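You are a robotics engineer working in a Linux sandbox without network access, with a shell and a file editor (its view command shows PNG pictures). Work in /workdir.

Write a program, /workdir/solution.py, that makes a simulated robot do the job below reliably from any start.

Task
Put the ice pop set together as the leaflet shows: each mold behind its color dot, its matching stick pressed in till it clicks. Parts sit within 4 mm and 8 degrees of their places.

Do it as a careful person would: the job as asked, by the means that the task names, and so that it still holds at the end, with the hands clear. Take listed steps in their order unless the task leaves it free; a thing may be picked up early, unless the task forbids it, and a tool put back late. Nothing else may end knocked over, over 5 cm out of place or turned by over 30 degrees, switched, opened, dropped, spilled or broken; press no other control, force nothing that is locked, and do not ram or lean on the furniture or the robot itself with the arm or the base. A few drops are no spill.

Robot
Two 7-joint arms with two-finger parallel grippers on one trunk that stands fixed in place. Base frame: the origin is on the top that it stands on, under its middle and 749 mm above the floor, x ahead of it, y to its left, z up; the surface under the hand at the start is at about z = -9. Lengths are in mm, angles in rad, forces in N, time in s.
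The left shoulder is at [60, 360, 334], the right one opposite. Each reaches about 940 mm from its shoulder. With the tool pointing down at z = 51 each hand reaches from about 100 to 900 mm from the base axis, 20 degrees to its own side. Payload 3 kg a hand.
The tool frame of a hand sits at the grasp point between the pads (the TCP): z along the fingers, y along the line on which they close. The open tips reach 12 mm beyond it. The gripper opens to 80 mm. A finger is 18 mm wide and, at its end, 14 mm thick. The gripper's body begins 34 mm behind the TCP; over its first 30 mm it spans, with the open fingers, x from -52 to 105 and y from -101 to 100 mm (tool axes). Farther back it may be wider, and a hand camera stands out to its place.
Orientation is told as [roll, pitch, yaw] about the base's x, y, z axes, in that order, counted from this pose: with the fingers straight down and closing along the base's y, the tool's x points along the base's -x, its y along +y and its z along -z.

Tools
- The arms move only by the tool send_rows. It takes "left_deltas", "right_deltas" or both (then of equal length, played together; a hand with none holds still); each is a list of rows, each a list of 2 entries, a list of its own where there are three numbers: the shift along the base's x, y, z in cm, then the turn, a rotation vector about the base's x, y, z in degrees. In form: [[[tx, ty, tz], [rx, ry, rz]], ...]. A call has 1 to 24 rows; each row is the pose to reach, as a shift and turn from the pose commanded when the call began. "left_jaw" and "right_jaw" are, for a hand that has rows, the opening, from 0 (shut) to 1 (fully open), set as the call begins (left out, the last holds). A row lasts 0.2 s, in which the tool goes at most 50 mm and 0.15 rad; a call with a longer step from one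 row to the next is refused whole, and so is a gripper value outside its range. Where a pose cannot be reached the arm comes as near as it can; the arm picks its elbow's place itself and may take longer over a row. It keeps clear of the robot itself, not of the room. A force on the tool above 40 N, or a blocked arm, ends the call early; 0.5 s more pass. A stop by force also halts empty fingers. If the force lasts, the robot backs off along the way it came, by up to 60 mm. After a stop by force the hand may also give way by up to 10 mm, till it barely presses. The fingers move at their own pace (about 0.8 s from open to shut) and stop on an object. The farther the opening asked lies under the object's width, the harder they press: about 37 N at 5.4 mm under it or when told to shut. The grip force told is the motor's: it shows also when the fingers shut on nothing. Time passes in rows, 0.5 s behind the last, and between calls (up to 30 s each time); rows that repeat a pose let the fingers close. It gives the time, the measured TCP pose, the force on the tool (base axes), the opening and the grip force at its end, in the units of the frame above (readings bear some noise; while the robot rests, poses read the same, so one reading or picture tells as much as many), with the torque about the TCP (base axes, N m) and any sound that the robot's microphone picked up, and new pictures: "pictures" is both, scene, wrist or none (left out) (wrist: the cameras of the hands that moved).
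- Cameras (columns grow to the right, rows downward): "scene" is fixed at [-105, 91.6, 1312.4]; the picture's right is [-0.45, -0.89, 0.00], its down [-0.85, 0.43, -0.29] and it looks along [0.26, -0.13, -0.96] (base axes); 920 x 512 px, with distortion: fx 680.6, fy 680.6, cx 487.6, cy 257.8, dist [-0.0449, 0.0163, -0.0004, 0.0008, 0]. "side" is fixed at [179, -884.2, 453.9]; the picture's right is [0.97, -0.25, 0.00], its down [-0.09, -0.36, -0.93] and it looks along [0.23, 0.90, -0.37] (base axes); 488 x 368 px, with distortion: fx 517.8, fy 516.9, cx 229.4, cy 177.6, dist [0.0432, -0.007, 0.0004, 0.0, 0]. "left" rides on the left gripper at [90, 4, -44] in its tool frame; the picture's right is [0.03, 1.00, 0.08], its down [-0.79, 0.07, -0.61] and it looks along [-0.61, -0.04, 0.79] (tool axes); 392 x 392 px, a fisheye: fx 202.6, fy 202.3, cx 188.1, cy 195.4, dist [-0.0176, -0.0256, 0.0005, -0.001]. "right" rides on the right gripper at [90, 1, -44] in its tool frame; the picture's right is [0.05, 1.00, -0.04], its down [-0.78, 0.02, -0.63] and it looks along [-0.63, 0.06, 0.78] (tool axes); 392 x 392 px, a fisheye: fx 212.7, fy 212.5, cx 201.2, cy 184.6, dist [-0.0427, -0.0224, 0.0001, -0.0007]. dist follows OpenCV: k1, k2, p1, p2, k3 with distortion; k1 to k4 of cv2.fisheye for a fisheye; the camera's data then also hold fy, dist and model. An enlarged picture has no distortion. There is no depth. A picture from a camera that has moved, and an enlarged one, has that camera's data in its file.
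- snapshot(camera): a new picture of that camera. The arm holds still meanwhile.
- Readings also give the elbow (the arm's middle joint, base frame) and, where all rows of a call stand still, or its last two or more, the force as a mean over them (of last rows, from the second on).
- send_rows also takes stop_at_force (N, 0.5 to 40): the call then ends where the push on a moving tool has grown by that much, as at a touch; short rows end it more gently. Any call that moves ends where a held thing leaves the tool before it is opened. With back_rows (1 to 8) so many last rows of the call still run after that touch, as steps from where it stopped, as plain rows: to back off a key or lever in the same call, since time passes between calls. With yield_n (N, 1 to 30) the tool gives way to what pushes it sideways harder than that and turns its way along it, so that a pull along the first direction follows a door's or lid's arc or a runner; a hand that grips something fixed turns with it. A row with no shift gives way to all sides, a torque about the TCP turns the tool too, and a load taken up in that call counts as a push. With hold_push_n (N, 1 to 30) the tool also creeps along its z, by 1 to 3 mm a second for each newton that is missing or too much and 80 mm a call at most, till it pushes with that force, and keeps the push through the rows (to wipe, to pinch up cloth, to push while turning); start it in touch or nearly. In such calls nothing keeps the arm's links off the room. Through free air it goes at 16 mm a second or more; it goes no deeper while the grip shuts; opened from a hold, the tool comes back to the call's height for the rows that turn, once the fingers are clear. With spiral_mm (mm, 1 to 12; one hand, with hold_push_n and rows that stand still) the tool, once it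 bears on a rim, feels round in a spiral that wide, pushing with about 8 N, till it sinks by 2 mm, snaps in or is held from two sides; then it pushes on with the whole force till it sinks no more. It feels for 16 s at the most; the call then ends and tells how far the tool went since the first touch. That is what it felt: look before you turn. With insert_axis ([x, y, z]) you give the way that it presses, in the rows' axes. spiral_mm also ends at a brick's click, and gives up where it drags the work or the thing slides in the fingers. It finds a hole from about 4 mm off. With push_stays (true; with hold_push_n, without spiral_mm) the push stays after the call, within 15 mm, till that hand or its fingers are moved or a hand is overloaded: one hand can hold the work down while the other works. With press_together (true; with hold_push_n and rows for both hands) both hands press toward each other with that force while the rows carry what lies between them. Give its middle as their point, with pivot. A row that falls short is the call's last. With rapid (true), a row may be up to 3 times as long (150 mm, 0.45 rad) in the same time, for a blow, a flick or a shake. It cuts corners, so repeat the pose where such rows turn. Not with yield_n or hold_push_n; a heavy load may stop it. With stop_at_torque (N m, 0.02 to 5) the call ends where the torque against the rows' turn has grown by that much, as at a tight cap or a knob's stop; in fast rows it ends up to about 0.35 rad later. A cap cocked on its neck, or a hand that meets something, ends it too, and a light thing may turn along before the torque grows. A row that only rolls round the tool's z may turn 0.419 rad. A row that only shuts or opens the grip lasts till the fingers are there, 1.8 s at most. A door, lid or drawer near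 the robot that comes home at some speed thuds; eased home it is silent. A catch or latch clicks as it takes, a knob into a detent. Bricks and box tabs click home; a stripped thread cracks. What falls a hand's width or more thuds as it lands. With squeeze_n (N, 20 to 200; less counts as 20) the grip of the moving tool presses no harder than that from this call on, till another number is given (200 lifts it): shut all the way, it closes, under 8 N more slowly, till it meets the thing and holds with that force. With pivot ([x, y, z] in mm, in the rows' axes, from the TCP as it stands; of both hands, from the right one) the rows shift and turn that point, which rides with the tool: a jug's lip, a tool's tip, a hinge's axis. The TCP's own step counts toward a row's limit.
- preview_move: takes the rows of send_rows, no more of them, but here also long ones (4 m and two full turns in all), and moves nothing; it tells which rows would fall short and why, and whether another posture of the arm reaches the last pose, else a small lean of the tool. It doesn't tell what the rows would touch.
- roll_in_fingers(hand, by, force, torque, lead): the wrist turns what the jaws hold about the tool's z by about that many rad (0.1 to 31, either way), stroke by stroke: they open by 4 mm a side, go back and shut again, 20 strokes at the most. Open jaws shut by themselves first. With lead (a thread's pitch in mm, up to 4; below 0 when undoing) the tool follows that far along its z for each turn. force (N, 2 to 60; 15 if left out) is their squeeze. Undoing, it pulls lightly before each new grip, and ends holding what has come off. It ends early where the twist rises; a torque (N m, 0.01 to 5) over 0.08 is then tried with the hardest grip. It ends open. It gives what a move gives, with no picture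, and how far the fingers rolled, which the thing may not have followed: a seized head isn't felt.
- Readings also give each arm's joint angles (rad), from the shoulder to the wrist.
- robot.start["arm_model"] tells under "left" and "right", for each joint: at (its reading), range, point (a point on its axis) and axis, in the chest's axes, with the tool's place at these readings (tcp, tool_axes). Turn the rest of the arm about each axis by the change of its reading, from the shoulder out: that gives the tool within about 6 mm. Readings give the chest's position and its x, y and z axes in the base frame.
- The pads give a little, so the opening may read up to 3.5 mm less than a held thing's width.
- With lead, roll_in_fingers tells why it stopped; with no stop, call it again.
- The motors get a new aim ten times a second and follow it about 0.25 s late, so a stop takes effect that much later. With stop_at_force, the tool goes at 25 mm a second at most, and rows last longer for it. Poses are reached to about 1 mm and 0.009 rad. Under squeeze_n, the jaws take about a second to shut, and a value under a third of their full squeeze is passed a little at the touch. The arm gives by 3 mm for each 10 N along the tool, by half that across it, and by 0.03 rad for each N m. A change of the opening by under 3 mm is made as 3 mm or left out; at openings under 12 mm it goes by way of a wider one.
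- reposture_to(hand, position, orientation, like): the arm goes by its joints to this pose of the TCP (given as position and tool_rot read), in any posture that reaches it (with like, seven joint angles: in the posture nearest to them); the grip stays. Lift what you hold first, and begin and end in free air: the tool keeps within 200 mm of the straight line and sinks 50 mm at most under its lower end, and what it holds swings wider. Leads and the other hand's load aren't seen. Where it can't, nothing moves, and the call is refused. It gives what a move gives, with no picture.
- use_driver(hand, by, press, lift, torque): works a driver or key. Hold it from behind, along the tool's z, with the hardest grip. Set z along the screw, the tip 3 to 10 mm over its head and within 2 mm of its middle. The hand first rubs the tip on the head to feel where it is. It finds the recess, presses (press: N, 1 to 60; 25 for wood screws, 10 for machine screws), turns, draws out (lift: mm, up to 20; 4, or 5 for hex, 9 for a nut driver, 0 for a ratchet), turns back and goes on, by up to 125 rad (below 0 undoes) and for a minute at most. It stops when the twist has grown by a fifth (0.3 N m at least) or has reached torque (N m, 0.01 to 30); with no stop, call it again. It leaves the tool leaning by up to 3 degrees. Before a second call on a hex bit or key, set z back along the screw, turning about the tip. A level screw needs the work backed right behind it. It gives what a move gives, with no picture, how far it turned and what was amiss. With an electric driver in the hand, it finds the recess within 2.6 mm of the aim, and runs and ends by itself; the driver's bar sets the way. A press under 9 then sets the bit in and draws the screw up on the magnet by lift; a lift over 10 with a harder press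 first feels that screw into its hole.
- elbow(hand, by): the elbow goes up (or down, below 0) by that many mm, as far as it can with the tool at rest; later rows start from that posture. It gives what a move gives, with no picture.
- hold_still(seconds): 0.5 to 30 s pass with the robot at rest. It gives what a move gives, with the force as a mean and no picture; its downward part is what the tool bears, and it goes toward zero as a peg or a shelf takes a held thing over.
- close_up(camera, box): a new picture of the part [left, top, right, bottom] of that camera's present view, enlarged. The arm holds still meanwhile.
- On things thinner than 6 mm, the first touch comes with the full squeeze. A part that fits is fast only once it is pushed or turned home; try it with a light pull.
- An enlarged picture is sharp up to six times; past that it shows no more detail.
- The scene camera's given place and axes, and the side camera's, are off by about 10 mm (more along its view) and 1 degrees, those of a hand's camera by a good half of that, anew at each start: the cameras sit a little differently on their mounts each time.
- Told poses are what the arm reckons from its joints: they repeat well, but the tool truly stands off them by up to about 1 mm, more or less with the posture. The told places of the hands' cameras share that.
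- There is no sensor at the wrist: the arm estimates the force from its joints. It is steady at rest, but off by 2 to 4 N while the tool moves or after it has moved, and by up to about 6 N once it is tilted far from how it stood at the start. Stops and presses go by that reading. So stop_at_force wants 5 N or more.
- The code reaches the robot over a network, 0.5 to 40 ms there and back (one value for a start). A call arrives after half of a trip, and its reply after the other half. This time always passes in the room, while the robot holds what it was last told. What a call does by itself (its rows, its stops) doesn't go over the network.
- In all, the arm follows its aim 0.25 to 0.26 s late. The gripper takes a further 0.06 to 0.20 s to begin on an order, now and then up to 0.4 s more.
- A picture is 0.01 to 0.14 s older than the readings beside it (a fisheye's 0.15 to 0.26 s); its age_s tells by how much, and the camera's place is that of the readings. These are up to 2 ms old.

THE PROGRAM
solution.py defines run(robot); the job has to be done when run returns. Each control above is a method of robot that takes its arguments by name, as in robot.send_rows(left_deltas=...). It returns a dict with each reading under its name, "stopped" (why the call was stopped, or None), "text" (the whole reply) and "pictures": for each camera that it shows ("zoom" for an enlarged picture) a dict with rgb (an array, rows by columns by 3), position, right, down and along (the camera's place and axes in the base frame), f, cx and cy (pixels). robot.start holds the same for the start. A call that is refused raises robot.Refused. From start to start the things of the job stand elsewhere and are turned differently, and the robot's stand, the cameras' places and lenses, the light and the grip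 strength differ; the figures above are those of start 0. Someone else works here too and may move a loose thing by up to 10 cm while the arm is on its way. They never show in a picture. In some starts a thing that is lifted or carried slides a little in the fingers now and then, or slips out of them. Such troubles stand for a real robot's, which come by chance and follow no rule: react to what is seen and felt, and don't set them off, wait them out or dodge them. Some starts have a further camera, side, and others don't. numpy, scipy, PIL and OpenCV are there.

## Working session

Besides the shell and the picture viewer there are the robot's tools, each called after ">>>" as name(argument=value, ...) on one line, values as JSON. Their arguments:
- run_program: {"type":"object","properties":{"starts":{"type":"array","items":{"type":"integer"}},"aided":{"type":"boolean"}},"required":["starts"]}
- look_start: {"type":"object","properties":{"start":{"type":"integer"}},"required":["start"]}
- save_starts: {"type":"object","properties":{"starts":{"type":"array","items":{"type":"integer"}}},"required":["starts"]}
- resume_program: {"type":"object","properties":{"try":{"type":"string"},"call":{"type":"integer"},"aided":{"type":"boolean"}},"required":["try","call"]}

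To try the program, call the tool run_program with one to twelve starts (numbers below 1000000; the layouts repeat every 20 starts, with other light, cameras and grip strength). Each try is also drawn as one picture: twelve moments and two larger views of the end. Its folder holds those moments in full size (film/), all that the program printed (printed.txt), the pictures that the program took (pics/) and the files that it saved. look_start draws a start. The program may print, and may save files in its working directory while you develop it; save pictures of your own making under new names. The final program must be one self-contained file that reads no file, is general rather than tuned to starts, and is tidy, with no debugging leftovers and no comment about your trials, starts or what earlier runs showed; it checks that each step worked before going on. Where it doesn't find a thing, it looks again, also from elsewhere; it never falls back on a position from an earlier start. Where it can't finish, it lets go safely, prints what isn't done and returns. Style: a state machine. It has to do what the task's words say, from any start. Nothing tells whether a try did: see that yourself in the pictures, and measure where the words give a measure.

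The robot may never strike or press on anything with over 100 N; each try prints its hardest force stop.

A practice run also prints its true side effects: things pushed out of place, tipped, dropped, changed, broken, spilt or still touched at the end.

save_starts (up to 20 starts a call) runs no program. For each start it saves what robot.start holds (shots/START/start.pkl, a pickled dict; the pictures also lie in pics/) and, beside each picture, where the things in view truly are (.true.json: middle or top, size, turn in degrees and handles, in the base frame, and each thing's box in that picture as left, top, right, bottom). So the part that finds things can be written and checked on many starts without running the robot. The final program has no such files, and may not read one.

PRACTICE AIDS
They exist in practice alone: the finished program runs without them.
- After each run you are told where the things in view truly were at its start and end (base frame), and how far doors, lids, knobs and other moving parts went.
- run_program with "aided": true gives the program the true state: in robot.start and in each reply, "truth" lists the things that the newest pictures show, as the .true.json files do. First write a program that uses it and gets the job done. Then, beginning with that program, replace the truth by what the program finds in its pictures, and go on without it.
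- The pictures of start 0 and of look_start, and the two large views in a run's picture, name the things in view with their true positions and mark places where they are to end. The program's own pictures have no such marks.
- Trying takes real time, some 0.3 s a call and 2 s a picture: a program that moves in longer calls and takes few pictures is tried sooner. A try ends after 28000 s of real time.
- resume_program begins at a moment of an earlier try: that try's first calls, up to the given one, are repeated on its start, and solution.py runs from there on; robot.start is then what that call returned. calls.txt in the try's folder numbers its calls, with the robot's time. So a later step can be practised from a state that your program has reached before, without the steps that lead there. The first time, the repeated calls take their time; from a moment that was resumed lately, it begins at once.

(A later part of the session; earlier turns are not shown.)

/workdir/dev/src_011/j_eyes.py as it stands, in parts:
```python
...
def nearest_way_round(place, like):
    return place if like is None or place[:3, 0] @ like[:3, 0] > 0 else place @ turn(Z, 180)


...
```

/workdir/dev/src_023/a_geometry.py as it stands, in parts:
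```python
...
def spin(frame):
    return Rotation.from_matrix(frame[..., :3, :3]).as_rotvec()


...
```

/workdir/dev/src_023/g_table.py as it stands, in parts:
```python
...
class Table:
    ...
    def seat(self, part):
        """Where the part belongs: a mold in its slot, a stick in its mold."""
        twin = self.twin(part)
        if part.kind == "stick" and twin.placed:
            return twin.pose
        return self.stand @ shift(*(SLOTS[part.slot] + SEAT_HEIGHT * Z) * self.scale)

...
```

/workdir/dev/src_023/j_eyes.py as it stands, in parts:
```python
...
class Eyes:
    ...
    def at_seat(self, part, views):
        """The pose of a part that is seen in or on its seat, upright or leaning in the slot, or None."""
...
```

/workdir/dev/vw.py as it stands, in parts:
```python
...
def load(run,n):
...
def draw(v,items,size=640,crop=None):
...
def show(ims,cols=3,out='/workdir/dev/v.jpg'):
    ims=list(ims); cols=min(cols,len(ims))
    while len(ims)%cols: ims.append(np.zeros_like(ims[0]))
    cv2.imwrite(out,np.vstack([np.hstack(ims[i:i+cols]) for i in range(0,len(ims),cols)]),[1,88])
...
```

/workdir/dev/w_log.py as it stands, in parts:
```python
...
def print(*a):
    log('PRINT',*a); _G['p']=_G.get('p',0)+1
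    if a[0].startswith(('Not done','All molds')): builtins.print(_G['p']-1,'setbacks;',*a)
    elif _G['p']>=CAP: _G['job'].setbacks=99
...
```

```bash
cd /workdir && sed -n '137p;268p' runs/023_start69/log.txt; sed -n '291,310p' runs/023_start69/log.txt | cut -c1-260; grep -c "force on the tool changed" runs/023_*/log.txt; grep -h "force on the tool changed" runs/023_*/log.txt | cut -c1-120; grep -h "NOT REACHED" runs/023_start69/log.txt | grep -v "changed by" | cut -c1-330 | head -20; python3 dev/vw.py 023_start71 85 86; cat dev/src/h_rig.py
```

```text
 302.7     send left [292.1 -38.3 119. ] off [ 0.1 -0.1 39.5] gap 29.2 F [0.4 0.8 0.3] NOT REACHED stopped in row 5 (left hand): the force on the tool changed by as much as was asked; the commanded pose now lies on the row's line, as far along as the tool got ["stopped in row 5 (left hand): the force on the tool changed by as much as was asked; the commanded pose now lies on the row's line, as far along as the tool got"]
 626.4     send left [280.6 317.2  39.2] off [20.  -1.  24.1] gap 51.8 F [ 2.3 -2.1  1.6] NOT REACHED stopped in row 2 (left hand): the force on the tool changed by as much as was asked; the commanded pose now lies on the row's line, as far along as the tool got ["stopped in row 2 (left hand): the force on the tool changed by as much as was asked; the commanded pose now lies on the row's line, as far along as the tool got"]
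 694.4 == PICK purple mold call 449
 694.4   plan purple mold cost 19.6 left z -47 w 42 open 49 tilt 40 lift 110 [0.1 0.1 0.1 2.7 0.1 1.1 0. ]
 704.9   refit purple mold [107] [0.99] [0.4 0.1] 
 709.7     send left [235.6 319.6  16.8] off [ 0.1 -0.3  0.1] gap 43.5 F [ 2.6 -2.1  1.5]   
 710.8     send left [235.6 319.6  16.8] off [ 0.1 -0.3  0.1] gap 43.5 F [ 2.6 -2.1  1.6]   
 711.9     send left [235.3 319.5  41.6] off [-0.2 -0.4 -0.1] gap 43.5 F [ 0.1 -0.2  0.5]   
 713.5     send left [236.  319.4 127.6] off [ 0.4 -0.5  0.9] gap 43.5 F [ 0.5 -0.5 -0.1]   
 713.5 == ROUTE purple mold call 458
 713.5 == LAY_DOWN purple mold call 458
 713.5   plan purple mold cost 6.8 left z -44 w 43 open 56 tilt 4 lift 110 [-0.2 -0.1  0.   2.9  0.   0.3 -0.1]
 721.2     send left [408.8 421.1  61.1] off [0.1 0.2 0.1] gap 43.5 F [ 1.  -0.3  2. ]   
 724.1     send left [409.1 420.2  14. ] off [ 0.4 -0.7  0.1] gap 43.5 F [ 0.4 -1.5  1.1]   
 728.3 == CHOOSE purple mold call 464
 728.3   plan purple mold cost 7.0 left z -44 w 43 open 56 tilt 4 lift 110 [-0.1 -0.1 -0.1  2.9 -0.   0.3 -0. ]
 728.3 == APPROACH purple mold call 464
 728.3   plan purple mold cost 7.0 left z -44 w 43 open 56 tilt 4 lift 110 [-0.1 -0.1 -0.1  2.9 -0.   0.3 -0. ]
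 740.3   refit purple mold [108] [0.76] [1.2 0.2] 
 740.3 == PICK purple mold call 468
 740.3   plan purple mold cost 7.0 left z -44 w 43 open 56 tilt 4 lift 110 [-0.1 -0.1 -0.   2.9 -0.   0.3 -0. ]
 746.0   refit purple mold [109] [0.8] [0.7 0.1] 
runs/023_start60/log.txt:7
runs/023_start61/log.txt:9
runs/023_start62/log.txt:7
runs/023_start63/log.txt:8
runs/023_start64/log.txt:7
runs/023_start65/log.txt:7
runs/023_start66/log.txt:6
runs/023_start67/log.txt:7
runs/023_start68/log.txt:6
runs/023_start69/log.txt:10
runs/023_start70/log.txt:9
runs/023_start71/log.txt:6
 229.3     send right [382.7 -54.2  75.7] off [-0.1  0.   0.4] gap 28.5 F [-0.9 -0.4  1.6] NOT REACHED stopped in row 12
 621.2     send right [252.6 -82.8 126.2] off [ 0.8  0.1 22.5] gap 12.1 F [-0.3  0.1  0.3] NOT REACHED stopped in row 6 
 683.7     send right [317.5 -68.3 126.4] off [ 0.1  0.4 21.4] gap 12.1 F [ 0.2  0.1 -0.4] NOT REACHED stopped in row 7 
 745.0     send right [382.7 -54.2 131.8] off [ 0.1  0.3 27.7] gap 12.1 F [-0.3  1.   0.3] NOT REACHED stopped in row 5 
 812.3     send right [238.9 -20.6 125.7] off [ 0.4 -0.  21.6] gap 12.1 F [0.1 0.2 0.1] NOT REACHED stopped in row 7 (ri
 873.8     send right [304.2  -5.8 125.5] off [ 0.4  0.6 21.8] gap 12.1 F [0.4 0.1 1.1] NOT REACHED stopped in row 7 (ri
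 933.7     send right [370.1   7.5 125.4] off [ 0.5  0.1 21.4] gap 12.1 F [0.  0.6 1.6] NOT REACHED stopped in row 7 (ri
 145.6     send right [212.3 -30.8  76.9] off [ 0.2 -0.1 -0.1] gap 28.2 F [-0.9 -0.3 -0.5] NOT REACHED stopped in row 12
 795.0     send left [314.3 302.7  12.6] off [ 0.1 -0.1  2.2] gap 44.5 F [-1.1 -1.7  0.3] NOT REACHED stopped in row 12 
 938.0     send left [273.2  -7.1 125.3] off [ 0.  -0.3 20.5] gap 11.9 F [1.2 0.6 0.7] NOT REACHED stopped in row 7 (lef
1008.6     send right [212.4 -30.5 125.9] off [ 0.3  0.4 20.7] gap 22.1 F [-3.5 -1.1  1.3] NOT REACHED stopped in row 7 
1067.3     send right [334.8  17.1 125.9] off [ 0.5  0.  21.2] gap 11.9 F [-3.5  0.8 -0.1] NOT REACHED stopped in row 7 
1130.1     send right [189.6  27.4 132.4] off [ 0.1  0.1 27.5] gap 11.9 F [-2.2  1.4 -1.5] NOT REACHED stopped in row 5 
1193.2     send right [250.1  51.4 132.3] off [-0.  -0.2 27.9] gap 11.9 F [-1.7  2.1 -0.5] NOT REACHED stopped in row 5 
1236.7     send right [ 212.3 -201.6   82.3] off [0.1 0.6 0.8] gap 25.8 F [-3.6  0.1 -0.9] NOT REACHED stopped in row 5 
1257.9     send right [313.2  76.5 126.5] off [ 0.1  0.3 21.4] gap 11.9 F [-2.7  1.9 -1.7] NOT REACHED stopped in row 7 
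 555.2     send left [245.   57.  120.9] off [ 0.  -0.3 19.8] gap 11.6 F [-0.6 -0.9  2.2] NOT REACHED stopped in row 7 (
 620.4     send left [249.   -8.  128.4] off [ 0.6 -0.2 26.5] gap 11.6 F [-1.3 -1.1  1.8] NOT REACHED stopped in row 5 (
 671.7     send right [ 239.6 -288.6   80.4] off [ 0.9 -0.7  0.6] gap 35.2 F [0.8 1.5 3.3] NOT REACHED stopped in row 5 
 692.8     send right [253.2 -70.6 123.2] off [ 0.5 -0.2 19.5] gap 21.6 F [-0.2  2.   1.5] NOT REACHED stopped in row 7 
 750.0     send right [305.1  59.6 123.8] off [-0.4 -0.6 20.5] gap 11.6 F [-0.5  1.5  0. ] NOT REACHED stopped in row 7 
 827.1     send left [312.4 -69.5 128.6] off [ 0.2 -0.5 26.2] gap 11.6 F [ 0.6  0.1 -0.3] NOT REACHED stopped in row 5 (
 901.3     send right [310.4  -3.3 123.8] off [ 0.3  0.1 19.8] gap 21.6 F [-0.2  0.9  2.8] NOT REACHED stopped in row 7 
 300.4     send right [270.1 -71.3  80.6] off [-0.1  0.1  0.7] gap 30.4 F [0.2 0.3 2.5] NOT REACHED stopped in row 12 (r
 489.7     send left [ 205.1 -139.1   80.5] off [ 0.3 -0.3  0.6] gap 30.4 F [0.5 0.  2.2] NOT REACHED stopped in row 12 
 663.2     send right [269.3 -71.3 132.4] off [ 0.4 -0.1 22. ] gap 12.4 F [ 0.6 -0.2 -1.1] NOT REACHED stopped in row 6 
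 742.3     send left [202.  -74.4 132.3] off [ 0.8 -0.4 23. ] gap 12.4 F [-0.3 -1.6 -0.4] NOT REACHED stopped in row 6 (
 816.1     send right [339.9 -67.7 149. ] off [ 0.9  0.3 23.4] gap 12.4 F [ 1.3 -1.9 -1.7] NOT REACHED stopped in row 6 
 881.4     send right [ 342.2 -132.6  132.7] off [ 0.6  0.3 22.3] gap 12.4 F [ 0.7 -0.1  0.1] NOT REACHED stopped in row
 949.5     send right [ 204.3 -138.2  134.1] off [ 0.5 -0.3 23.6] gap 12.4 F [ 2.3 -1.4 -1.1] NOT REACHED stopped in row
1023.6     send right [ 272.8 -136.8  132.9] off [ 0.  -0.6 22.4] gap 23.0 F [0.3 1.2 0.7] NOT REACHED stopped in row 6 
 528.9     send left [389.5 259.7  15.8] off [0.1 0.2 2.8] gap 46.5 F [ 3.2 -2.  -1.5] NOT REACHED stopped in row 12 (le
 646.5     send right [358.8  35.9 135.4] off [ 0.9 -0.1 22.5] gap 12.5 F [ 1.4  1.6 -3.3] NOT REACHED stopped in row 6 
 712.1     send left [289.5  30.6 134.3] off [ 0.6  0.1 22.6] gap 12.5 F [ 1.8 -0.8  0.8] NOT REACHED stopped in row 6 (
 772.7     send right [219.9  25.9 134.7] off [ 0.3 -0.2 22.1] gap 12.5 F [-0.2 -0.6 -1.9] NOT REACHED stopped in row 7 
 830.7     send right [362.3 -28.6 135.3] off [ 0.4  0.5 22.5] gap 12.5 F [ 0.4  0.3 -0.7] NOT REACHED stopped in row 7 
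 898.8     send left [294.4 -34.3 133.4] off [ 0.6 -0.2 22.6] gap 12.5 F [ 0.2 -0.9 -0.5] NOT REACHED stopped in row 6 (
 966.6     send right [224.4 -38.4 141. ] off [-0.3  0.6 28.8] gap 12.5 F [-1.7  0.6 -2.3] NOT REACHED stopped in row 5 
 746.6     send right [408.5  41.8 120.5] off [-0.2  0.2 18. ] gap 11.5 F [-0.2 -0.3  0.5] NOT REACHED stopped in row 8 
 812.0     send right [392.2 102.2 121.8] off [ 0.4  0.6 18.6] gap 11.5 F [ 0.6 -0.4  0.8] NOT REACHED stopped in row 7 
 875.8     send right [375.  162.4 120.9] off [ 0.1  0.7 18.6] gap 11.5 F [0.4 0.2 0.8] NOT REACHED stopped in row 8 (ri
 934.2     send right [352.6  26.2 121.6] off [ 0.4  0.3 18.6] gap 11.5 F [0.3 0.3 1.2] NOT REACHED stopped in row 7 (ri
 995.8     send right [336.1  85.2 122. ] off [ 0.2  0.5 19.4] gap 11.5 F [ 0.4 -0.5  1.8] NOT REACHED stopped in row 7 
1038.6     send right [ 329.9 -222.5   81.6] off [-0.2  0.5  1.2] gap 25.6 F [-0.5 -0.5  2.3] NOT REACHED stopped in row
1060.1     send right [319.  146.6 122.4] off [ 0.   0.4 18.9] gap 11.5 F [-0.5 -0.4  1.3] NOT REACHED stopped in row 7 
 596.1     send left [363.8  75.2 134. ] off [-0.  -0.3 21.2] gap 12.5 F [ 1.3 -1.3 -0.3] NOT REACHED stopped in row 7 (
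 663.2     send left [305.2  42.6 133.8] off [-0.2 -0.1 21.4] gap 12.5 F [ 2.1 -1.  -1.1] NOT REACHED stopped in row 7 (
 728.9     send right [245.9  10.2 133.7] off [ 0.4  0.6 21.1] gap 12.5 F [ 1.8 -1.3  1.8] NOT REACHED stopped in row 7 
 790.2     send right [395.5  19.5 133.9] off [ 0.6  0.  21.5] gap 12.5 F [ 1.6 -1.   1.7] NOT REACHED stopped in row 7 
 850.7     send right [336.9 -13.4 134.2] off [ 0.7  0.2 21.4] gap 12.5 F [-0.5 -1.3  1.3] NOT REACHED stopped in row 7 
 911.3     send right [277.  -44.9 134.4] off [ 0.5  0.1 21.9] gap 12.5 F [ 1.  -1.3  1.1] NOT REACHED stopped in row 7 
 678.0     send left [381.4 439.2  32.2] off [-0.1 -0.  14.5] gap 45.6 F [ 1.2 -0.7 -1. ] NOT REACHED stopped in row 10 
 850.3     send right [286.9  80.9 131.8] off [ 0.5 -0.2 21. ] gap 12.2 F [-0.4 -1.  -1.2] NOT REACHED stopped in row 7 
 914.1     send right [225.4  56.4 132.2] off [ 0.8  0.4 21.1] gap 12.2 F [-0.7 -0.4 -0.1] NOT REACHED stopped in row 7 
 988.8     send right [164.   30.1 132.1] off [-0.2  0.6 21.2] gap 12.2 F [-1.1 -1.4 -0.2] NOT REACHED stopped in row 7 
1054.6     send right [312.9  23.5 131.8] off [ 0.9  0.3 20.7] gap 12.2 F [-1.2 -1.2 -0.9] NOT REACHED stopped in row 7 
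1126.7     send left [251.4  -2.2 132.5] off [ 0.6 -0.1 21.2] gap 12.2 F [ 1.3  0.2 -1.9] NOT REACHED stopped in row 7 (
1201.8     send left [189.6 -27.9 131.5] off [-0.3 -0.  20. ] gap 12.2 F [ 1.9  0.7 -1.4] NOT REACHED stopped in row 7 (
 553.1     send left [255.4 -28.8 142. ] off [-0.   0.3 29. ] gap 12.9 F [ 0.8 -1.  -1.5] NOT REACHED stopped in row 5 (
 620.2     send right [324.3 -29.9 133.2] off [ 0.2  0.3 22. ] gap 12.9 F [ 1.3 -1.2 -0.6] NOT REACHED stopped in row 7 
 682.8     send right [394.8 -32.  149.7] off [ 0.4  0.2 23.2] gap 12.9 F [ 0.9 -1.5 -1.6] NOT REACHED stopped in row 6 
 751.6     send left [257.4  36.6 135.3] off [-0.  -0.4 22.8] gap 12.9 F [ 1.8 -0.5 -0.2] NOT REACHED stopped in row 6 (
 814.6     send right [326.3  36.  133.7] off [ 0.1  0.6 23.7] gap 12.9 F [0.5 0.  0.2] NOT REACHED stopped in row 6 (ri
 874.8     send right [397.   34.8 134.7] off [ 0.9  0.6 23. ] gap 12.9 F [ 0.8 -1.7 -0.9] NOT REACHED stopped in row 6 
 302.7     send left [292.1 -38.3 119. ] off [ 0.1 -0.1 39.5] gap 29.2 F [0.4 0.8 0.3] NOT REACHED stopped in row 5 (lef
 626.4     send left [280.6 317.2  39.2] off [20.  -1.  24.1] gap 51.8 F [ 2.3 -2.1  1.6] NOT REACHED stopped in row 2 (
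 850.2     send right [167.9 -91.2 130.6] off [ 0.6 -0.  20.9] gap 12.4 F [ 0.7 -0.2  0.9] NOT REACHED stopped in row 7 
 921.8     send left [292.1 -38.4 129.6] off [-0.1 -0.3 21.8] gap 12.4 F [ 0.2 -0.7  0.3] NOT REACHED stopped in row 7 (
 966.8     send right [ 207.3 -313.1   85.6] off [ 0.9 -0.1  0.8] gap 35.9 F [ 0.7 -0.4  1.8] NOT REACHED stopped in row
 991.1     send right [228.1 -64.2 131.5] off [ 0.3  0.4 22.3] gap 22.7 F [2.  0.7 0. ] NOT REACHED stopped in row 7 (ri
1035.4     send right [ 205.3 -242.4   85.6] off [0.1 0.5 0.8] gap 26.7 F [1.9 0.3 0.3] NOT REACHED stopped in row 5 (ri
1064.1     send right [140.  -31.4 137.9] off [-0.5 -0.1 28. ] gap 12.4 F [ 1.4  0.5 -0.5] NOT REACHED stopped in row 5 
1141.9     send right [203.4  -4.7 131.2] off [ 0.3  0.3 21.9] gap 22.7 F [ 0.6 -0.5  0.5] NOT REACHED stopped in row 6 
1206.4     send right [266.3  21.5 130.9] off [ 0.1  0.2 21. ] gap 22.7 F [ 2.6  0.3 -1.4] NOT REACHED stopped in row 7 
 128.2     send right [304.3 -23.   79.5] off [-0.1  0.   0.6] gap 31.3 F [-0.1  1.1  2.7] NOT REACHED stopped in row 12
 359.7     send right [317.9  43.4  79.4] off [0.1 0.2 0.4] gap 31.3 F [-1.6 -0.3  2.2] NOT REACHED stopped in row 12 (r
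 553.1     send left [302.6 -22.6 136.3] off [ 0.3  0.1 23.2] gap 13.0 F [ 1.2  0.4 -0.7] NOT REACHED stopped in row 6 (
 618.3     send right [373.4 -36.  132.8] off [ 0.5  0.4 23.4] gap 13.0 F [1.2 0.6 1.1] NOT REACHED stopped in row 6 (ri
 689.2     send right [444.1 -51.8 134.5] off [ 0.6 -0.4 24.7] gap 23.8 F [ 2.7  1.8 -0.4] NOT REACHED stopped in row 6 
 757.4     send right [316.7  44.1 140.1] off [-0.2  0.1 30.2] gap 13.0 F [1.1 0.9 2.2] NOT REACHED stopped in row 5 (ri
 800.8     send right [ 243.6 -246.5   86. ] off [0.  0.  0.6] gap 27.0 F [2.3 2.3 1.5] NOT REACHED stopped in row 5 (ri
 822.4     send right [387.3  29.8 139.4] off [ 0.7 -0.1 29.3] gap 13.0 F [1.  0.6 0.2] NOT REACHED stopped in row 4 (ri
 886.1     send right [456.7  14.7 132.9] off [ 0.4 -0.  22.9] gap 13.0 F [1.8 0.6 2. ] NOT REACHED stopped in row 6 (ri
 638.4     send right [423.8 -82.4 120.9] off [ 0.7  0.5 20.6] gap 11.8 F [ 0.3  0.  -2.3] NOT REACHED stopped in row 7 
 698.8     send right [359.5 -89.5 127.6] off [ 0.4  0.2 27.4] gap 11.8 F [-1.2  0.7 -0.2] NOT REACHED stopped in row 5 
 768.6     send left [294.2 -96.1 120.5] off [ 0.7 -0.5 19.7] gap 11.8 F [-0.1 -1.6 -0.2] NOT REACHED stopped in row 7 (
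 832.8     send right [ 430.5 -143.8  127.2] off [ 0.3  0.2 26.9] gap 11.8 F [-2.2  0.3 -0.1] NOT REACHED stopped in row
 894.9     send right [ 364.8 -151.   120.8] off [ 0.3  0.4 20.5] gap 11.8 F [ 0.4 -0.2 -1.5] NOT REACHED stopped in row
 960.0     send right [ 301.8 -157.1  121.7] off [ 0.7  0.6 21.5] gap 11.8 F [-2.1  0.3 -0.2] NOT REACHED stopped in row
1185.8     send right [ 206.4 -382.7   85.6] off [-0.6  0.   1. ] gap 22.7 F [ 1.  -1.3  0.4] NOT REACHED stopped in row 1 (right hand): the force on the tool passed its limit at 40 N (the readings are from after the stop); the commanded pose is now the measured one ['stopped in row 1 (right hand): the force on the tool passed i
# ---------------------------------------------------------------- driving the robot

class Setback(Exception):
    """A step didn't work out; the text says how."""


class Rig:
    """The robot's controls in terms of calibrated poses."""

    def __init__(self, robot):
        self.robot = robot
        self.reading = dict(robot.start)
        chest = pose(np.transpose(self.reading["chest axes"]), self.reading["chest position"])
        self.arms = {hand: Arm(self.reading["arm_model"][hand], chest, SIDE[hand]) for hand in HANDS}
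        self.lenses = {name: self.reading["pictures"].get(name) or robot.snapshot(camera=name)["pictures"][name]
                       for name in ("scene",) + HANDS}
        self.aims = {hand: self.told_tool(hand) for hand in HANDS}
        self.brackets = {hand: inv(self.aims[hand]) @ told_camera(self.lenses[hand]) for hand in HANDS}
        side = [picture["position"] for name, picture in self.reading["pictures"].items() if name == "side"]
        self.fixtures = joined([MAST, *([capsule(top, top - 900 * Z, 60)] for top in side)])
        self.clicks = 0
        self.forget_calibration()

    def forget_calibration(self):
        self.mounts = {name: np.eye(4) for name in self.lenses}
        self.whites = {name: np.ones(3) for name in self.lenses}
        self.offsets = {hand: np.zeros(7) for hand in HANDS}

    def posture(self, hand):
        return np.array(self.reading[hand + "_joint angles"])

    def gap(self, hand):
        return self.reading[hand + "_finger_gap"]

    def force(self, hand):
        return np.array(self.reading[hand + "_wrist_force"])

    def told_tool(self, hand):
        axes = Rotation.from_euler("xyz", self.reading[hand + "_tool_rot"]).as_matrix()
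        return pose(axes, self.reading[hand + "_position"]) @ DOWN

    def twists(self, hand, posture=None):
        return self.arms[hand].twists((self.posture(hand) if posture is None else posture)[None])[0][0]

    def sag(self, hand, posture=None):
        """What turns a told pose of this arm into the true one."""
        return nudge(self.twists(hand, posture) @ self.offsets[hand])

    def tool(self, hand):
        return self.sag(hand) @ self.told_tool(hand)

    def camera(self, name, told=None):
        if name not in HANDS:
            return told_camera(self.lenses[name]) @ self.mounts[name]
        told = self.told_tool(name) @ self.brackets[name] if told is None else told
        return self.sag(name) @ told @ self.mounts[name]

    def look(self, name, points, margin=0.0):
        """An enlarged picture of the points and a margin round them."""
        lens = self.lenses[name]
        local = carry(inv(self.camera(name)), points).reshape(-1, 1, 3) + margin * np.array([X, -X, Y, -Y])
        pixels = raw_pixels(lens, local.reshape(-1, 3))
        size = np.array(lens["rgb"].shape[1::-1])
        low = np.clip(pixels.min(0), 0, size - 30)
        high = np.clip(pixels.max(0), low + 30, size)
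        picture = self.robot.close_up(camera=name, box=[int(v) for v in (*low, *high)])["pictures"]["zoom"]
        blinds = joined(put(self.tool(hand), joined([finger_boxes(self.gap(hand)), PALM, *[HAND_CAMERA] * (hand != name)]))
                        for hand in HANDS)
        return View(name, picture, self.camera(name, told_camera(picture)), self.whites[name], blinds)

    def note(self, hand, aim, reply):
        self.reading.update(reply)
        heard = " ".join(line for line in reply["text"].splitlines() if line.startswith("heard"))
        self.clicks += "snap" in heard or "click" in heard
        reached = not reply["stopped"] and "out of reach" not in reply["text"]
        self.aims[hand] = aim if reached else self.told_tool(hand)
        if "left the tool" in reply["text"]:
            raise Setback("it left the fingers")
        return reached

    def rows(self, hand, aim, pace):
        travel = (aim - self.aims[hand])[:3, 3]
        swing = np.degrees(spin(aim @ inv(self.aims[hand])))
        count = int(np.clip(np.ceil(max(norm(travel) / pace, norm(swing) / 7)), 1, 18))
        return [[(travel * k / count / 10).tolist(), (swing * k / count).tolist()] for k in range(1, count + 1)]

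    def slide(self, hand, goal, pace=30.0, rest=0, **options):
        """Moves the tool straight to a pose, by `pace` a row, and rests there.  Tells whether it got there."""
        aim = inv(self.sag(hand)) @ goal
        rows = self.rows(hand, aim, pace)
        return self.note(hand, aim, self.robot.send_rows(**{hand + "_deltas": rows + rows[-1:] * rest}, **options))

    def aim(self, hand):
        return self.sag(hand) @ self.aims[hand]

    def settle(self, hand):
        self.slide(hand, self.aim(hand), rest=1)

    def open(self, hand, gap):
        self.slide(hand, self.aim(hand), rest=2, **{hand + "_jaw": min(gap / FULL_GAP, 1.0)})

    def shut(self, hand, squeeze):
        """Shuts the fingers gently, then as hard as asked."""
        for newtons, rest in ((20, 4), (squeeze, 2)):
            self.slide(hand, self.aim(hand), rest=rest, squeeze_n=newtons, **{hand + "_jaw": 0.0})

    def swing(self, hand, goal, posture):
        """Moves the arm by its joints to a pose.  Tells whether it got there."""
        aim = inv(self.sag(hand, posture)) @ goal
        angles = Rotation.from_matrix((aim @ DOWN)[:3, :3]).as_euler("xyz")
        return self.note(hand, aim, self.robot.reposture_to(
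            hand=hand, position=aim[:3, 3].tolist(), orientation=angles.tolist(), like=posture.tolist()))
```

View /workdir/dev/v.jpg

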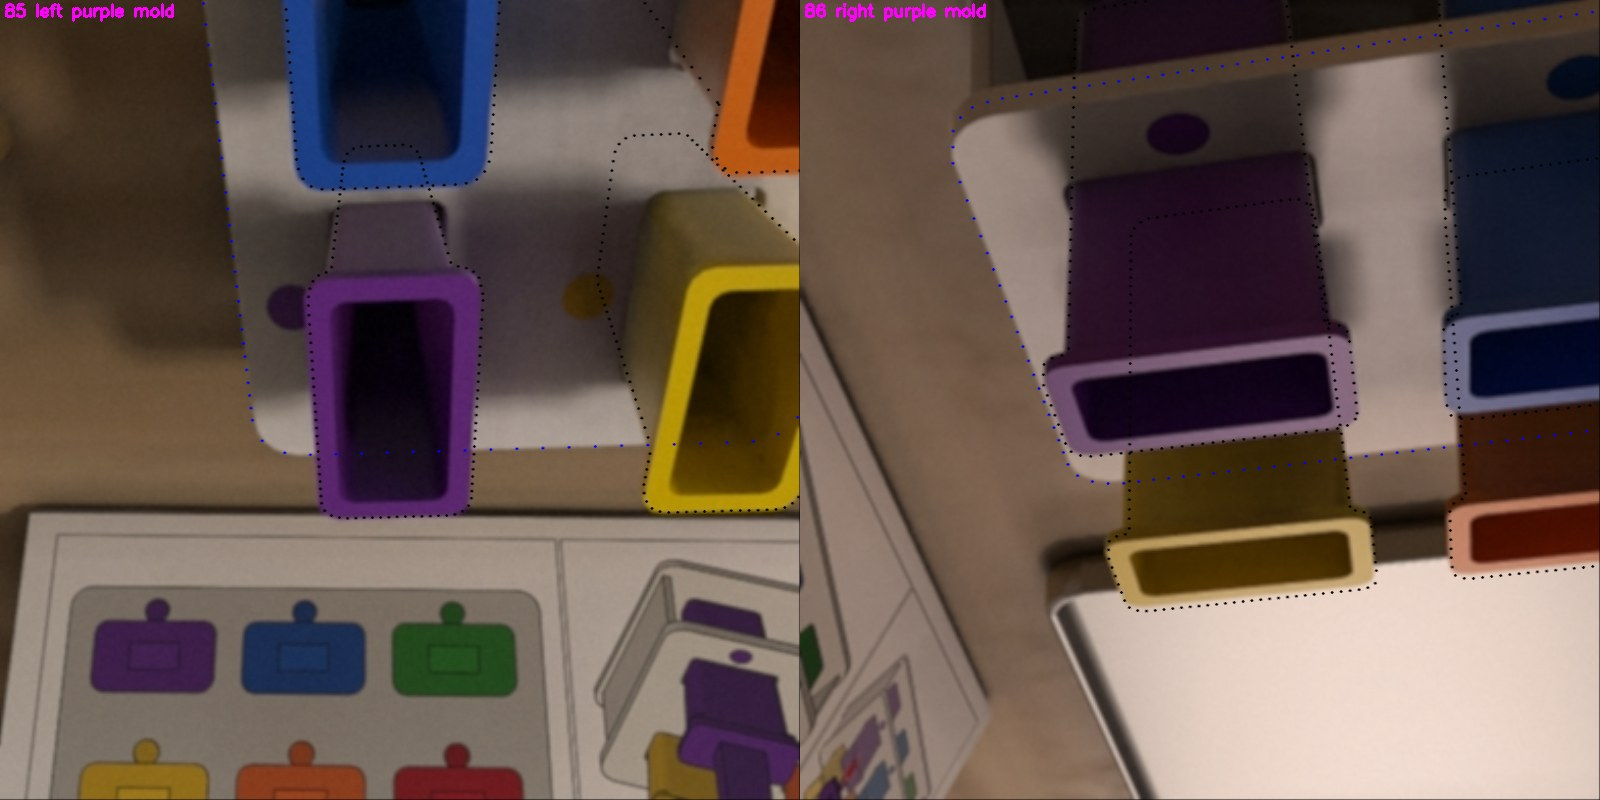

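```bash
cd /workdir && cat dev/src/j_eyes.py; cat > /tmp/t.py <<'E'
import sys; sys.path.insert(0,'/workdir/dev')
from vw import *
run='023_start71'
vs=[load(run,n) for n in (85,86)]
v,tb,eyes=vs[0]; views=[x[0] for x in vs]
p=tb.by['purple mold']
pl=eyes.at_seat(p,views); seat=tb.seat(p)
d=inv(seat)@nearest_way_round(pl,seat); print(d[:3,3],np.degrees(spin(d)))
d=inv(seat)@nearest_way_round(p.pose,seat); print(d[:3,3],np.degrees(spin(d)))
show([draw(x,[(p.shape,pl,(0,255,0)),(p.shape,seat,(0,0,255))],800) for x in views],2)
E
python3 /tmp/t.py; grep -n -B3 -A8 "passed its limit" runs/023_start*/log.txt | cut -c1-220
```

```text
# ---------------------------------------------------------------- looking for things

# How far a fit may shift (mm) and turn (rad) a thing: on its support, in its slot, in the air, between the pads.
RESTING = (15, 15, 0.3, 0.005, 0.005, 0.4)
SLOTTED = (1, 1, 0.01, 1e-4, 1e-4, 0.03)
LOOSE = (15, 15, 15, 0.4, 0.4, 0.4)
PINCHED = (6, 0.7, 6, 0.06, 0.25, 0.03)


class Eyes:
    """Turns views into poses of the things on the table and in the hands."""

    def __init__(self, rig, table, hues):
        self.rig, self.table, self.hues = rig, table, hues

    def sight(self, view, part):
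        twin, usual = self.table.twin(part), HUES[part.color]
        hue = usual + 0.4 * ((self.hues[view.name][part.slot] - usual + 180) % 360 - 180)
        leeway = 7 if part.color in ("red", "orange", "yellow") else 15
        return Sight(view, view.tint(hue, leeway), self.table.screens([part, twin]),
                     joined([]) if twin.pose is None else put(twin.pose, padded(twin.shape.boxes, -0.5)))

    def refit(self, part, guess, views, spread=RESTING, reach=8.0):
        sights = [self.sight(view, part) for view in views]
        return fit(part.shape, guess, sights, shift(*carry(guess, part.shape.middle)), spread, reach)

    def patches(self, sight, centre, reach):
        decoys = joined([self.table.leaflet, MAST, sight.alike])
        return find_patches(sight, np.r_[centre[:2], self.table.level + 15], reach, decoys)

    def spot(self, part, view, centre, reach):
        """From one view, the pose of a part that rests in a plain way near a spot, or None, and its score."""
        sight, shape = self.sight(view, part), part.shape
        guesses = []
        for patch, rest in itertools.product(self.patches(sight, centre, reach)[:16], shape.rests):
            places = [flat_pose(0, 0, self.table.level, yaw) @ rest for yaw in range(0, 360, 15)]
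            odds = 1.0 if rest is shape.rests[0] else 0.88
            guesses += [(odds * overlap, guess) for overlap, guess in guess_poses(shape, [patch], places)]
        best = None, 0.62
        for overlap, guess in sorted(guesses, key=lambda guess: -guess[0])[:8]:
            place, support = fit(shape, guess, [sight], shift(*carry(guess, shape.middle)), RESTING, 6)
            best = max(best, (place, (2 * overlap + support) / 3), key=lambda found: found[1])
        return best

    def locate(self, part, views, centre):
        """From several views, the pose of a part that lies anyhow near a spot, or None, and how well it fits."""
        sights, shape = [self.sight(view, part) for view in views], part.shape
        patches = [self.patches(sight, centre, 260)[:4] for sight in sights]
        pairs = [pair for two in itertools.combinations(patches, 2) for pair in itertools.product(*two) if crossing(pair)[1] < 12]
        places = [turn(Z, yaw) @ rest for rest in shape.rests for yaw in range(0, 360, 15)]
        guesses = [guess for pair in pairs for guess in guess_poses(shape, pair, places)]

        def best_of(starts):
            return max((fit(shape, start, sights, shift(*carry(start, shape.middle)), LOOSE, 10, 80) for start in starts),
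                       key=lambda found: found[1], default=(None, 0.0))

        place, _ = best_of(guess for _, guess in sorted(guesses, key=lambda guess: -guess[0])[:24])
        if place is None:
            return None, 0.0
        return best_of(place @ shift(*shape.middle + along * Z) @ turn(X, flip) @ shift(*-shape.middle)
                       for flip, along in grid((0, 180), (0, -14, 14)))

    def at_seat(self, part, views):
        """The pose of a part that is seen in or on its seat, upright or leaning in the slot, or None."""
        pivot, best = shift(z=-SEAT_HEIGHT * self.table.scale), (None, 0.5)
        for lean in (0, 14, -14):
            guess = self.table.seat(part) @ pivot @ turn(X, lean) @ inv(pivot)
            if best[1] < 0.7:
                best = max(best, self.refit(part, guess, views, LOOSE if len(views) > 1 else RESTING, 6), key=lambda found: found[1])
        return best[0]

    def measure_hold(self, hold, views):
        """Sees how the part sits in the fingers, and tells whether it is there.  One view can't tell its lean."""
        tool = self.rig.tool(hold.hand)
        sights = [self.sight(view, hold.part) for view in views]
        leans, spread = ((0, 15, -15, 30, -30), PINCHED) if len(views) > 1 else ((0,), (*PINCHED[:3], 0.02, 0.003, 0.02))
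        best = None, 0.0
        for sunk, lean in itertools.product((0, 10), leans):
            guess = tool @ shift(*(-sunk * tool[2, :3] * (1, 0, 1))) @ turn(Y, lean) @ hold.held
            found = fit(hold.part.shape, guess, sights, tool, spread, 6)
            if found[1] > best[1] + 0.1:
                best = found
            if best[1] > 0.8:
                break
        if best[1] > 0.5:
            hold.held = inv(tool) @ best[0]
        return best[1] > 0.5

    def find_tray(self, view):
        """Finds the tray near where it was or, the first time, round the molds."""
        table = self.table
        molds = [part.middle for part in table.parts if part.kind == "mold" and part.pose is not None]
        if molds:
            guess = shift(*np.median(molds, 0)[:2], table.level) if table.tray_frame is None else table.tray_frame
            score, frame, scale = find_panel(view, TRAY_RIM, guess, 130, 45, 0.2)
            if score > 0.5:
                table.note_tray(frame, scale)

    def refit_stand(self, views):
        """Corrects the stand's pose by the outline of its top plate.  Tells whether that was found."""
        table = self.table
        screens, base = joined([table.part_boxes(), table.board()]), put(table.stand, scaled(STAND_BASE, table.scale))
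        sights = [Sight(view, view.paleness(), screens, base) for view in views]
        place, support = fit(table.plate, table.stand, sights, table.stand, (8, 8, 0.1, 1e-3, 1e-3, 0.1), 10)
        if support > 0.6:
            table.note_stand(place)
        return support > 0.6

    def find_stand(self, view):
        """Finds the stand after it may have been moved: by its dots, its outline, or as a pale panel near where it was."""
        table = self.table
        seen = sight_stand(view, table.stand[:3, 3], 250, self.hues[view.name])
        if seen:
            table.note_stand(lay_over(DOTS[seen.slots], seen.places)[0])
            return True
        if self.refit_stand([view]):
            return True
        score, place, _ = find_panel(view, STAND_RIM * table.scale, table.stand, 130, 80)
        if score > 0.5:
            table.note_stand(place)
        return score > 0.5


[ 0.24 -0.05 -1.86] [-7.14  0.32 -0.12]
[ 0.32  0.18 -1.22] [-0.16 -0.01 -0.09]
runs/023_start69/log.txt-573-1177.4 == PICK green stick call 802
runs/023_start69/log.txt-574-1177.4   plan green stick cost 6.7 right z 19 w 22 open 36 tilt 45 lift 110 [-0.  -0.1 -0.   2.7 -0.1  1.3 -0. ]
runs/023_start69/log.txt-575-1181.8   refit green stick [171] [1.0] [0.2 0. ] 
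runs/023_start69/log.txt:576:1185.8     send right [ 206.4 -382.7   85.6] off [-0.6  0.   1. ] gap 22.7 F [ 1.  -1.3  0.4] NOT REACHED stopped in row 1 (right hand): the force on the tool passed its limit at 40 N (the re
runs/023_start69/log.txt-577-1187.2     send right [ 206.5 -382.8   85.5] off [ 0.1 -0.1 -0.1] gap 22.7 F [ 0.7 -1.2  0.9]   
runs/023_start69/log.txt-578-1188.3     send right [ 207.  -383.1  109.7] off [ 0.  -0.4  0.1] gap 22.7 F [ 0.6 -0.6  0. ]   
runs/023_start69/log.txt-579-1189.8     send right [ 206.8 -383.2  194.5] off [-0.1 -0.4 -0.1] gap 22.7 F [ 1.6 -1.3 -0.9]   
runs/023_start69/log.txt-580-1189.8 == ROUTE green stick call 811
runs/023_start69/log.txt-581-1189.8 == CARRY green stick call 811
runs/023_start69/log.txt-582-1198.6   watch True [ 104.8 -284.1 -151.2]
runs/023_start69/log.txt-583-1199.5   stand 172 True [0.97] [216.  -35.7  43.6] -157.1 
runs/023_start69/log.txt-584-1199.5 == SET_IN green stick call 818
```

View /workdir/dev/v.jpg

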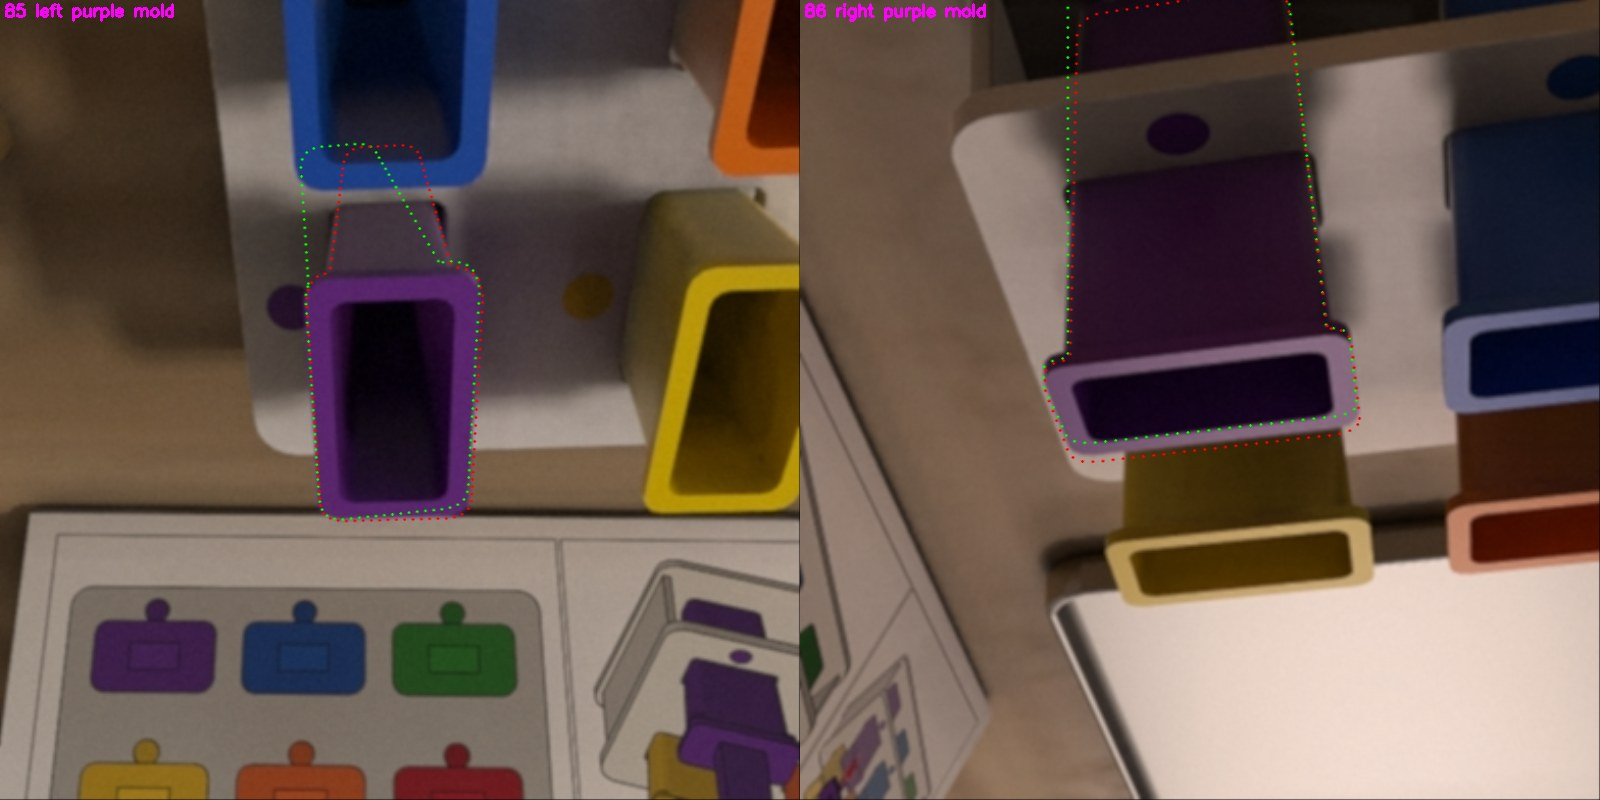

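```bash
cd /workdir && sed -n '584,615p' runs/023_start69/log.txt | cut -c1-190; cat dev/src/c_arm.py | sed -n '1,45p'; for r in runs/023_start*; do grep -B3 "stopped in row 5" $r/log.txt | grep "plan" | cut -c1-90; done; grep -h -A1 "== PICK.*stick" runs/023_start*/log.txt | grep plan | awk '{print $9,$11,$15}' | sort | uniq -c
```

```text
1199.5 == SET_IN green stick call 818
1199.5   hold right [174, 175] [0.92] [-0.2 -0.   1.9] [ 0.4 -0.3  0.1] 
1199.5   refit green mold [176, 177] [0.98] [0.3 0.1] 
1200.9     send right [265.9  21.1 210.6] off [-0.3 -0.1 -0.3] gap 22.7 F [ 2.6  1.  -1.1]   
1202.8     send right [266.2  21.2 175.5] off [-0.  -0.  -0.4] gap 22.7 F [ 2.4  0.2 -0.5]   
1204.5     send right [266.   21.3 147.5] off [-0.2  0.1 -0.4] gap 22.7 F [ 2.8  0.3 -0.8]   
1204.5 == PRESS green stick call 825
1206.4     send right [266.3  21.5 130.9] off [ 0.1  0.2 21. ] gap 22.7 F [ 2.6  0.3 -1.4] NOT REACHED stopped in row 7 (right hand): the force on the tool changed by as much as was asked; t
1207.3     send right [266.   21.3 130.5] off [-0.2  0.1  1.6] gap 22.7 F [ 2.5 -0.1  2.1]   
1208.2     send right [266.1  21.8 130.5] off [-0.1  0.6  3.6] gap 22.7 F [ 2.1 -1.6  8.2]   
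1209.2     send right [266.2  21.7 129.4] off [-0.   0.5  4.5] gap 22.7 F [ 3.1 -1.2 10. ]   
1210.1     send right [266.1  22.  128.1] off [-0.1  0.8  5.2] gap 22.7 F [ 2.5 -1.5 11.9]   
1211.0     send right [266.2  21.8 125.2] off [-0.   0.6  4.3] gap 22.7 F [ 2.6 -0.4  8.6]   
1212.0     send right [266.2  21.9 122.6] off [-0.   0.7  3.7] gap 22.7 F [ 2.5 -0.6  7.8]   
1212.9     send right [266.2  22.1 122.2] off [-0.   0.9  5.3] gap 22.7 F [ 2.2 -1.6 14. ]   
1213.8     send right [266.2  22.2 119.5] off [-0.   1.   4.6] gap 22.7 F [ 2.9 -1.2 10.9]   
1214.7     send right [266.2  22.2 117. ] off [-0.   1.   4.1] gap 22.7 F [ 2.7 -0.7  8.9]   
1215.7     send right [266.4  22.4 116.4] off [0.2 1.2 5.5] gap 22.7 F [ 2.3 -1.7 14.1]   
1216.6     send right [266.4  22.7 113.2] off [0.2 1.4 4.3] gap 22.7 F [ 2.8 -1.1  9.6]   
1217.5     send right [266.2  22.3 111. ] off [-0.   1.   4.1] gap 22.7 F [3.5 1.3 6.9]   
1218.5     send right [266.2  22.7 110.9] off [-0.   1.4  6. ] gap 22.7 F [ 2.9 -1.4 14.8]   
1219.4     send right [266.1  22.4 107.9] off [-0.1  1.1  5. ] gap 22.7 F [ 2.8  1.2 10.1]   
1220.3     send right [266.2  22.4 105.3] off [-0.   1.1  4.4] gap 22.7 F [ 2.6 -0.2  8.8]   ['heard: snap']
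1221.2     send right [266.2  22.6 104.2] off [-0.   1.3  5.3] gap 22.7 F [ 2.7 -0.7 12.5]   
1222.2     send right [266.2  22.6 103.9] off [-0.   1.3  7. ] gap 22.7 F [ 2.6 -1.3 19.5]   
1223.1     send right [265.9  22.7 105. ] off [-0.3  0.1  0.6] gap 22.7 F [ 2.7  0.6 -1.3]   
1227.3 == CHECK green stick call 847
1227.3   refit green stick [178, 179] [0.98] [1.6 0.5] 
1227.3 == CHOOSE green stick call 849
1227.3 == INSPECT None call 849
1263.9   stand 180 True [1.0] [215.3 -35.4  43.6] -157.0 
1263.9   refit yellow stick [180, 181, 182, 183] [0.98] [1.5 0.7] 
# ---------------------------------------------------------------- the arms

HANDS = ("left", "right")
OTHER = {"left": "right", "right": "left"}
SIDE = {"left": 1, "right": -1}
DOWN = pose(np.diag([-1.0, 1.0, -1.0]))
FULL_GAP = 80.0
PALM = np.array([box(21, 102, (-70, -35)), box(30, 102, (-108, -70)), box((-52, -21), 17, (-98, -45))])
HAND_CAMERA = np.array([capsule((96, -6, -53), (96, 6, -53), 19), capsule((30, 0, -100), (92, 0, -57), 9)])
FLANGE = np.array([capsule((0, 0, -135), (0, 0, -245), 48), box(35, (0, 85), (-148, -112), 6)])
MAST = np.array([capsule((0, 0, 0), (-180, 0, 1000), 24), box((-140, 80), 30, (0, 60), 3), box(55, 55, (0, 50))])


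def finger_boxes(gap):
    slices = ((9, 0, 14, (-9, 11)), (10, 6, 20, (-19, -9)), (11, 10, 27, (-35, -19)))
    return np.array([box(width, side * (gap / 2 + np.array([inner, outer])), z)
                     for side in (-1, 1) for width, inner, outer, z in slices])


@functools.lru_cache(256)
def hand_boxes(gap):
    return joined([finger_boxes(gap), PALM, HAND_CAMERA, FLANGE])


class Arm:
    """Kinematics and bulk of one arm.  Postures are arrays of n by 7 joint angles."""

    def __init__(self, model, chest, side):
        self.rest = np.array(model["at"])
        self.low, self.high = np.array(model["range"]).T
        self.points = carry(chest, model["point"])
        self.axes = unit(np.array(model["axis"])) @ chest[:3, :3].T
        self.screws = pose(np.cross(np.eye(3), self.axes[:, None]), np.cross(self.points, self.axes)) - np.diag([0, 0, 0, 1])
        tool_x, _, tool_z = np.array(model["tool_axes"])
        self.rest_tool = chest @ facing(tool_z, tool_x, model["tcp"])
        _, shoulder, bend, elbow, wrist, _, flange = self.points
        forearm = self.axes[4] * np.sign(self.axes[4] @ (wrist - elbow))
        inward = -side * self.axes[5]
        upper = shoulder + 0.75 * (bend - shoulder)
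        links = [(0, shoulder - 65 * self.axes[1], shoulder + 65 * self.axes[1], 58),
                 (1, shoulder, upper, 60), (2, upper, elbow, 58),
                 (2, elbow - 58 * self.axes[3], elbow + 58 * self.axes[3], 57),
                 (3, elbow, wrist - 290 * forearm, 58), (3, wrist - 290 * forearm, wrist - 200 * forearm, 58),
                 (4, wrist - 180 * forearm + 55 * inward, wrist + 80 * inward, 48),
                 (4, wrist, wrist + 60 * inward, 54), (5, wrist, flange - 107 * self.rest_tool[:3, 2], 52)]
1228.9   plan green stick cost 4.3 right z 19 w 12 open 26 tilt 30 lift 110 [ 1.1 -0.3 -0.
 662.7   plan red stick cost 6.2 right z 18 w 21 open 35 tilt 38 lift 110 [ 0.1 -0.2  0.1 
1030.5   plan green stick cost 3.4 right z 17 w 11 open 25 tilt 15 lift 110 [ 0.7 -0.4 -0.
 957.6   plan orange stick cost 7.0 right z 19 w 22 open 36 tilt 45 lift 110 [ 0.1 -0.1  0
1026.3   plan purple stick cost 5.6 right z 19 w 12 open 26 tilt 45 lift 110 [ 1.2 -0.1 -0
 792.8   plan blue stick cost 4.3 right z 20 w 13 open 27 tilt 38 lift 110 [ 0.9 -0.2 -0. 
      5 17 11 0
      1 17 11 15
      4 18 12 0
      6 18 12 15
      2 18 21 38
     19 19 12 0
     11 19 12 15
      3 19 12 30
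      2 19 12 38
      1 19 12 45
      1 19 21 45
      1 19 22 30
      2 19 22 45
      1 19 22 52
      3 20 13 0
      4 20 13 15
      2 20 13 30
      1 20 13 38
      1 20 23 45
      1 35 12 45
      1 35 13 45
```

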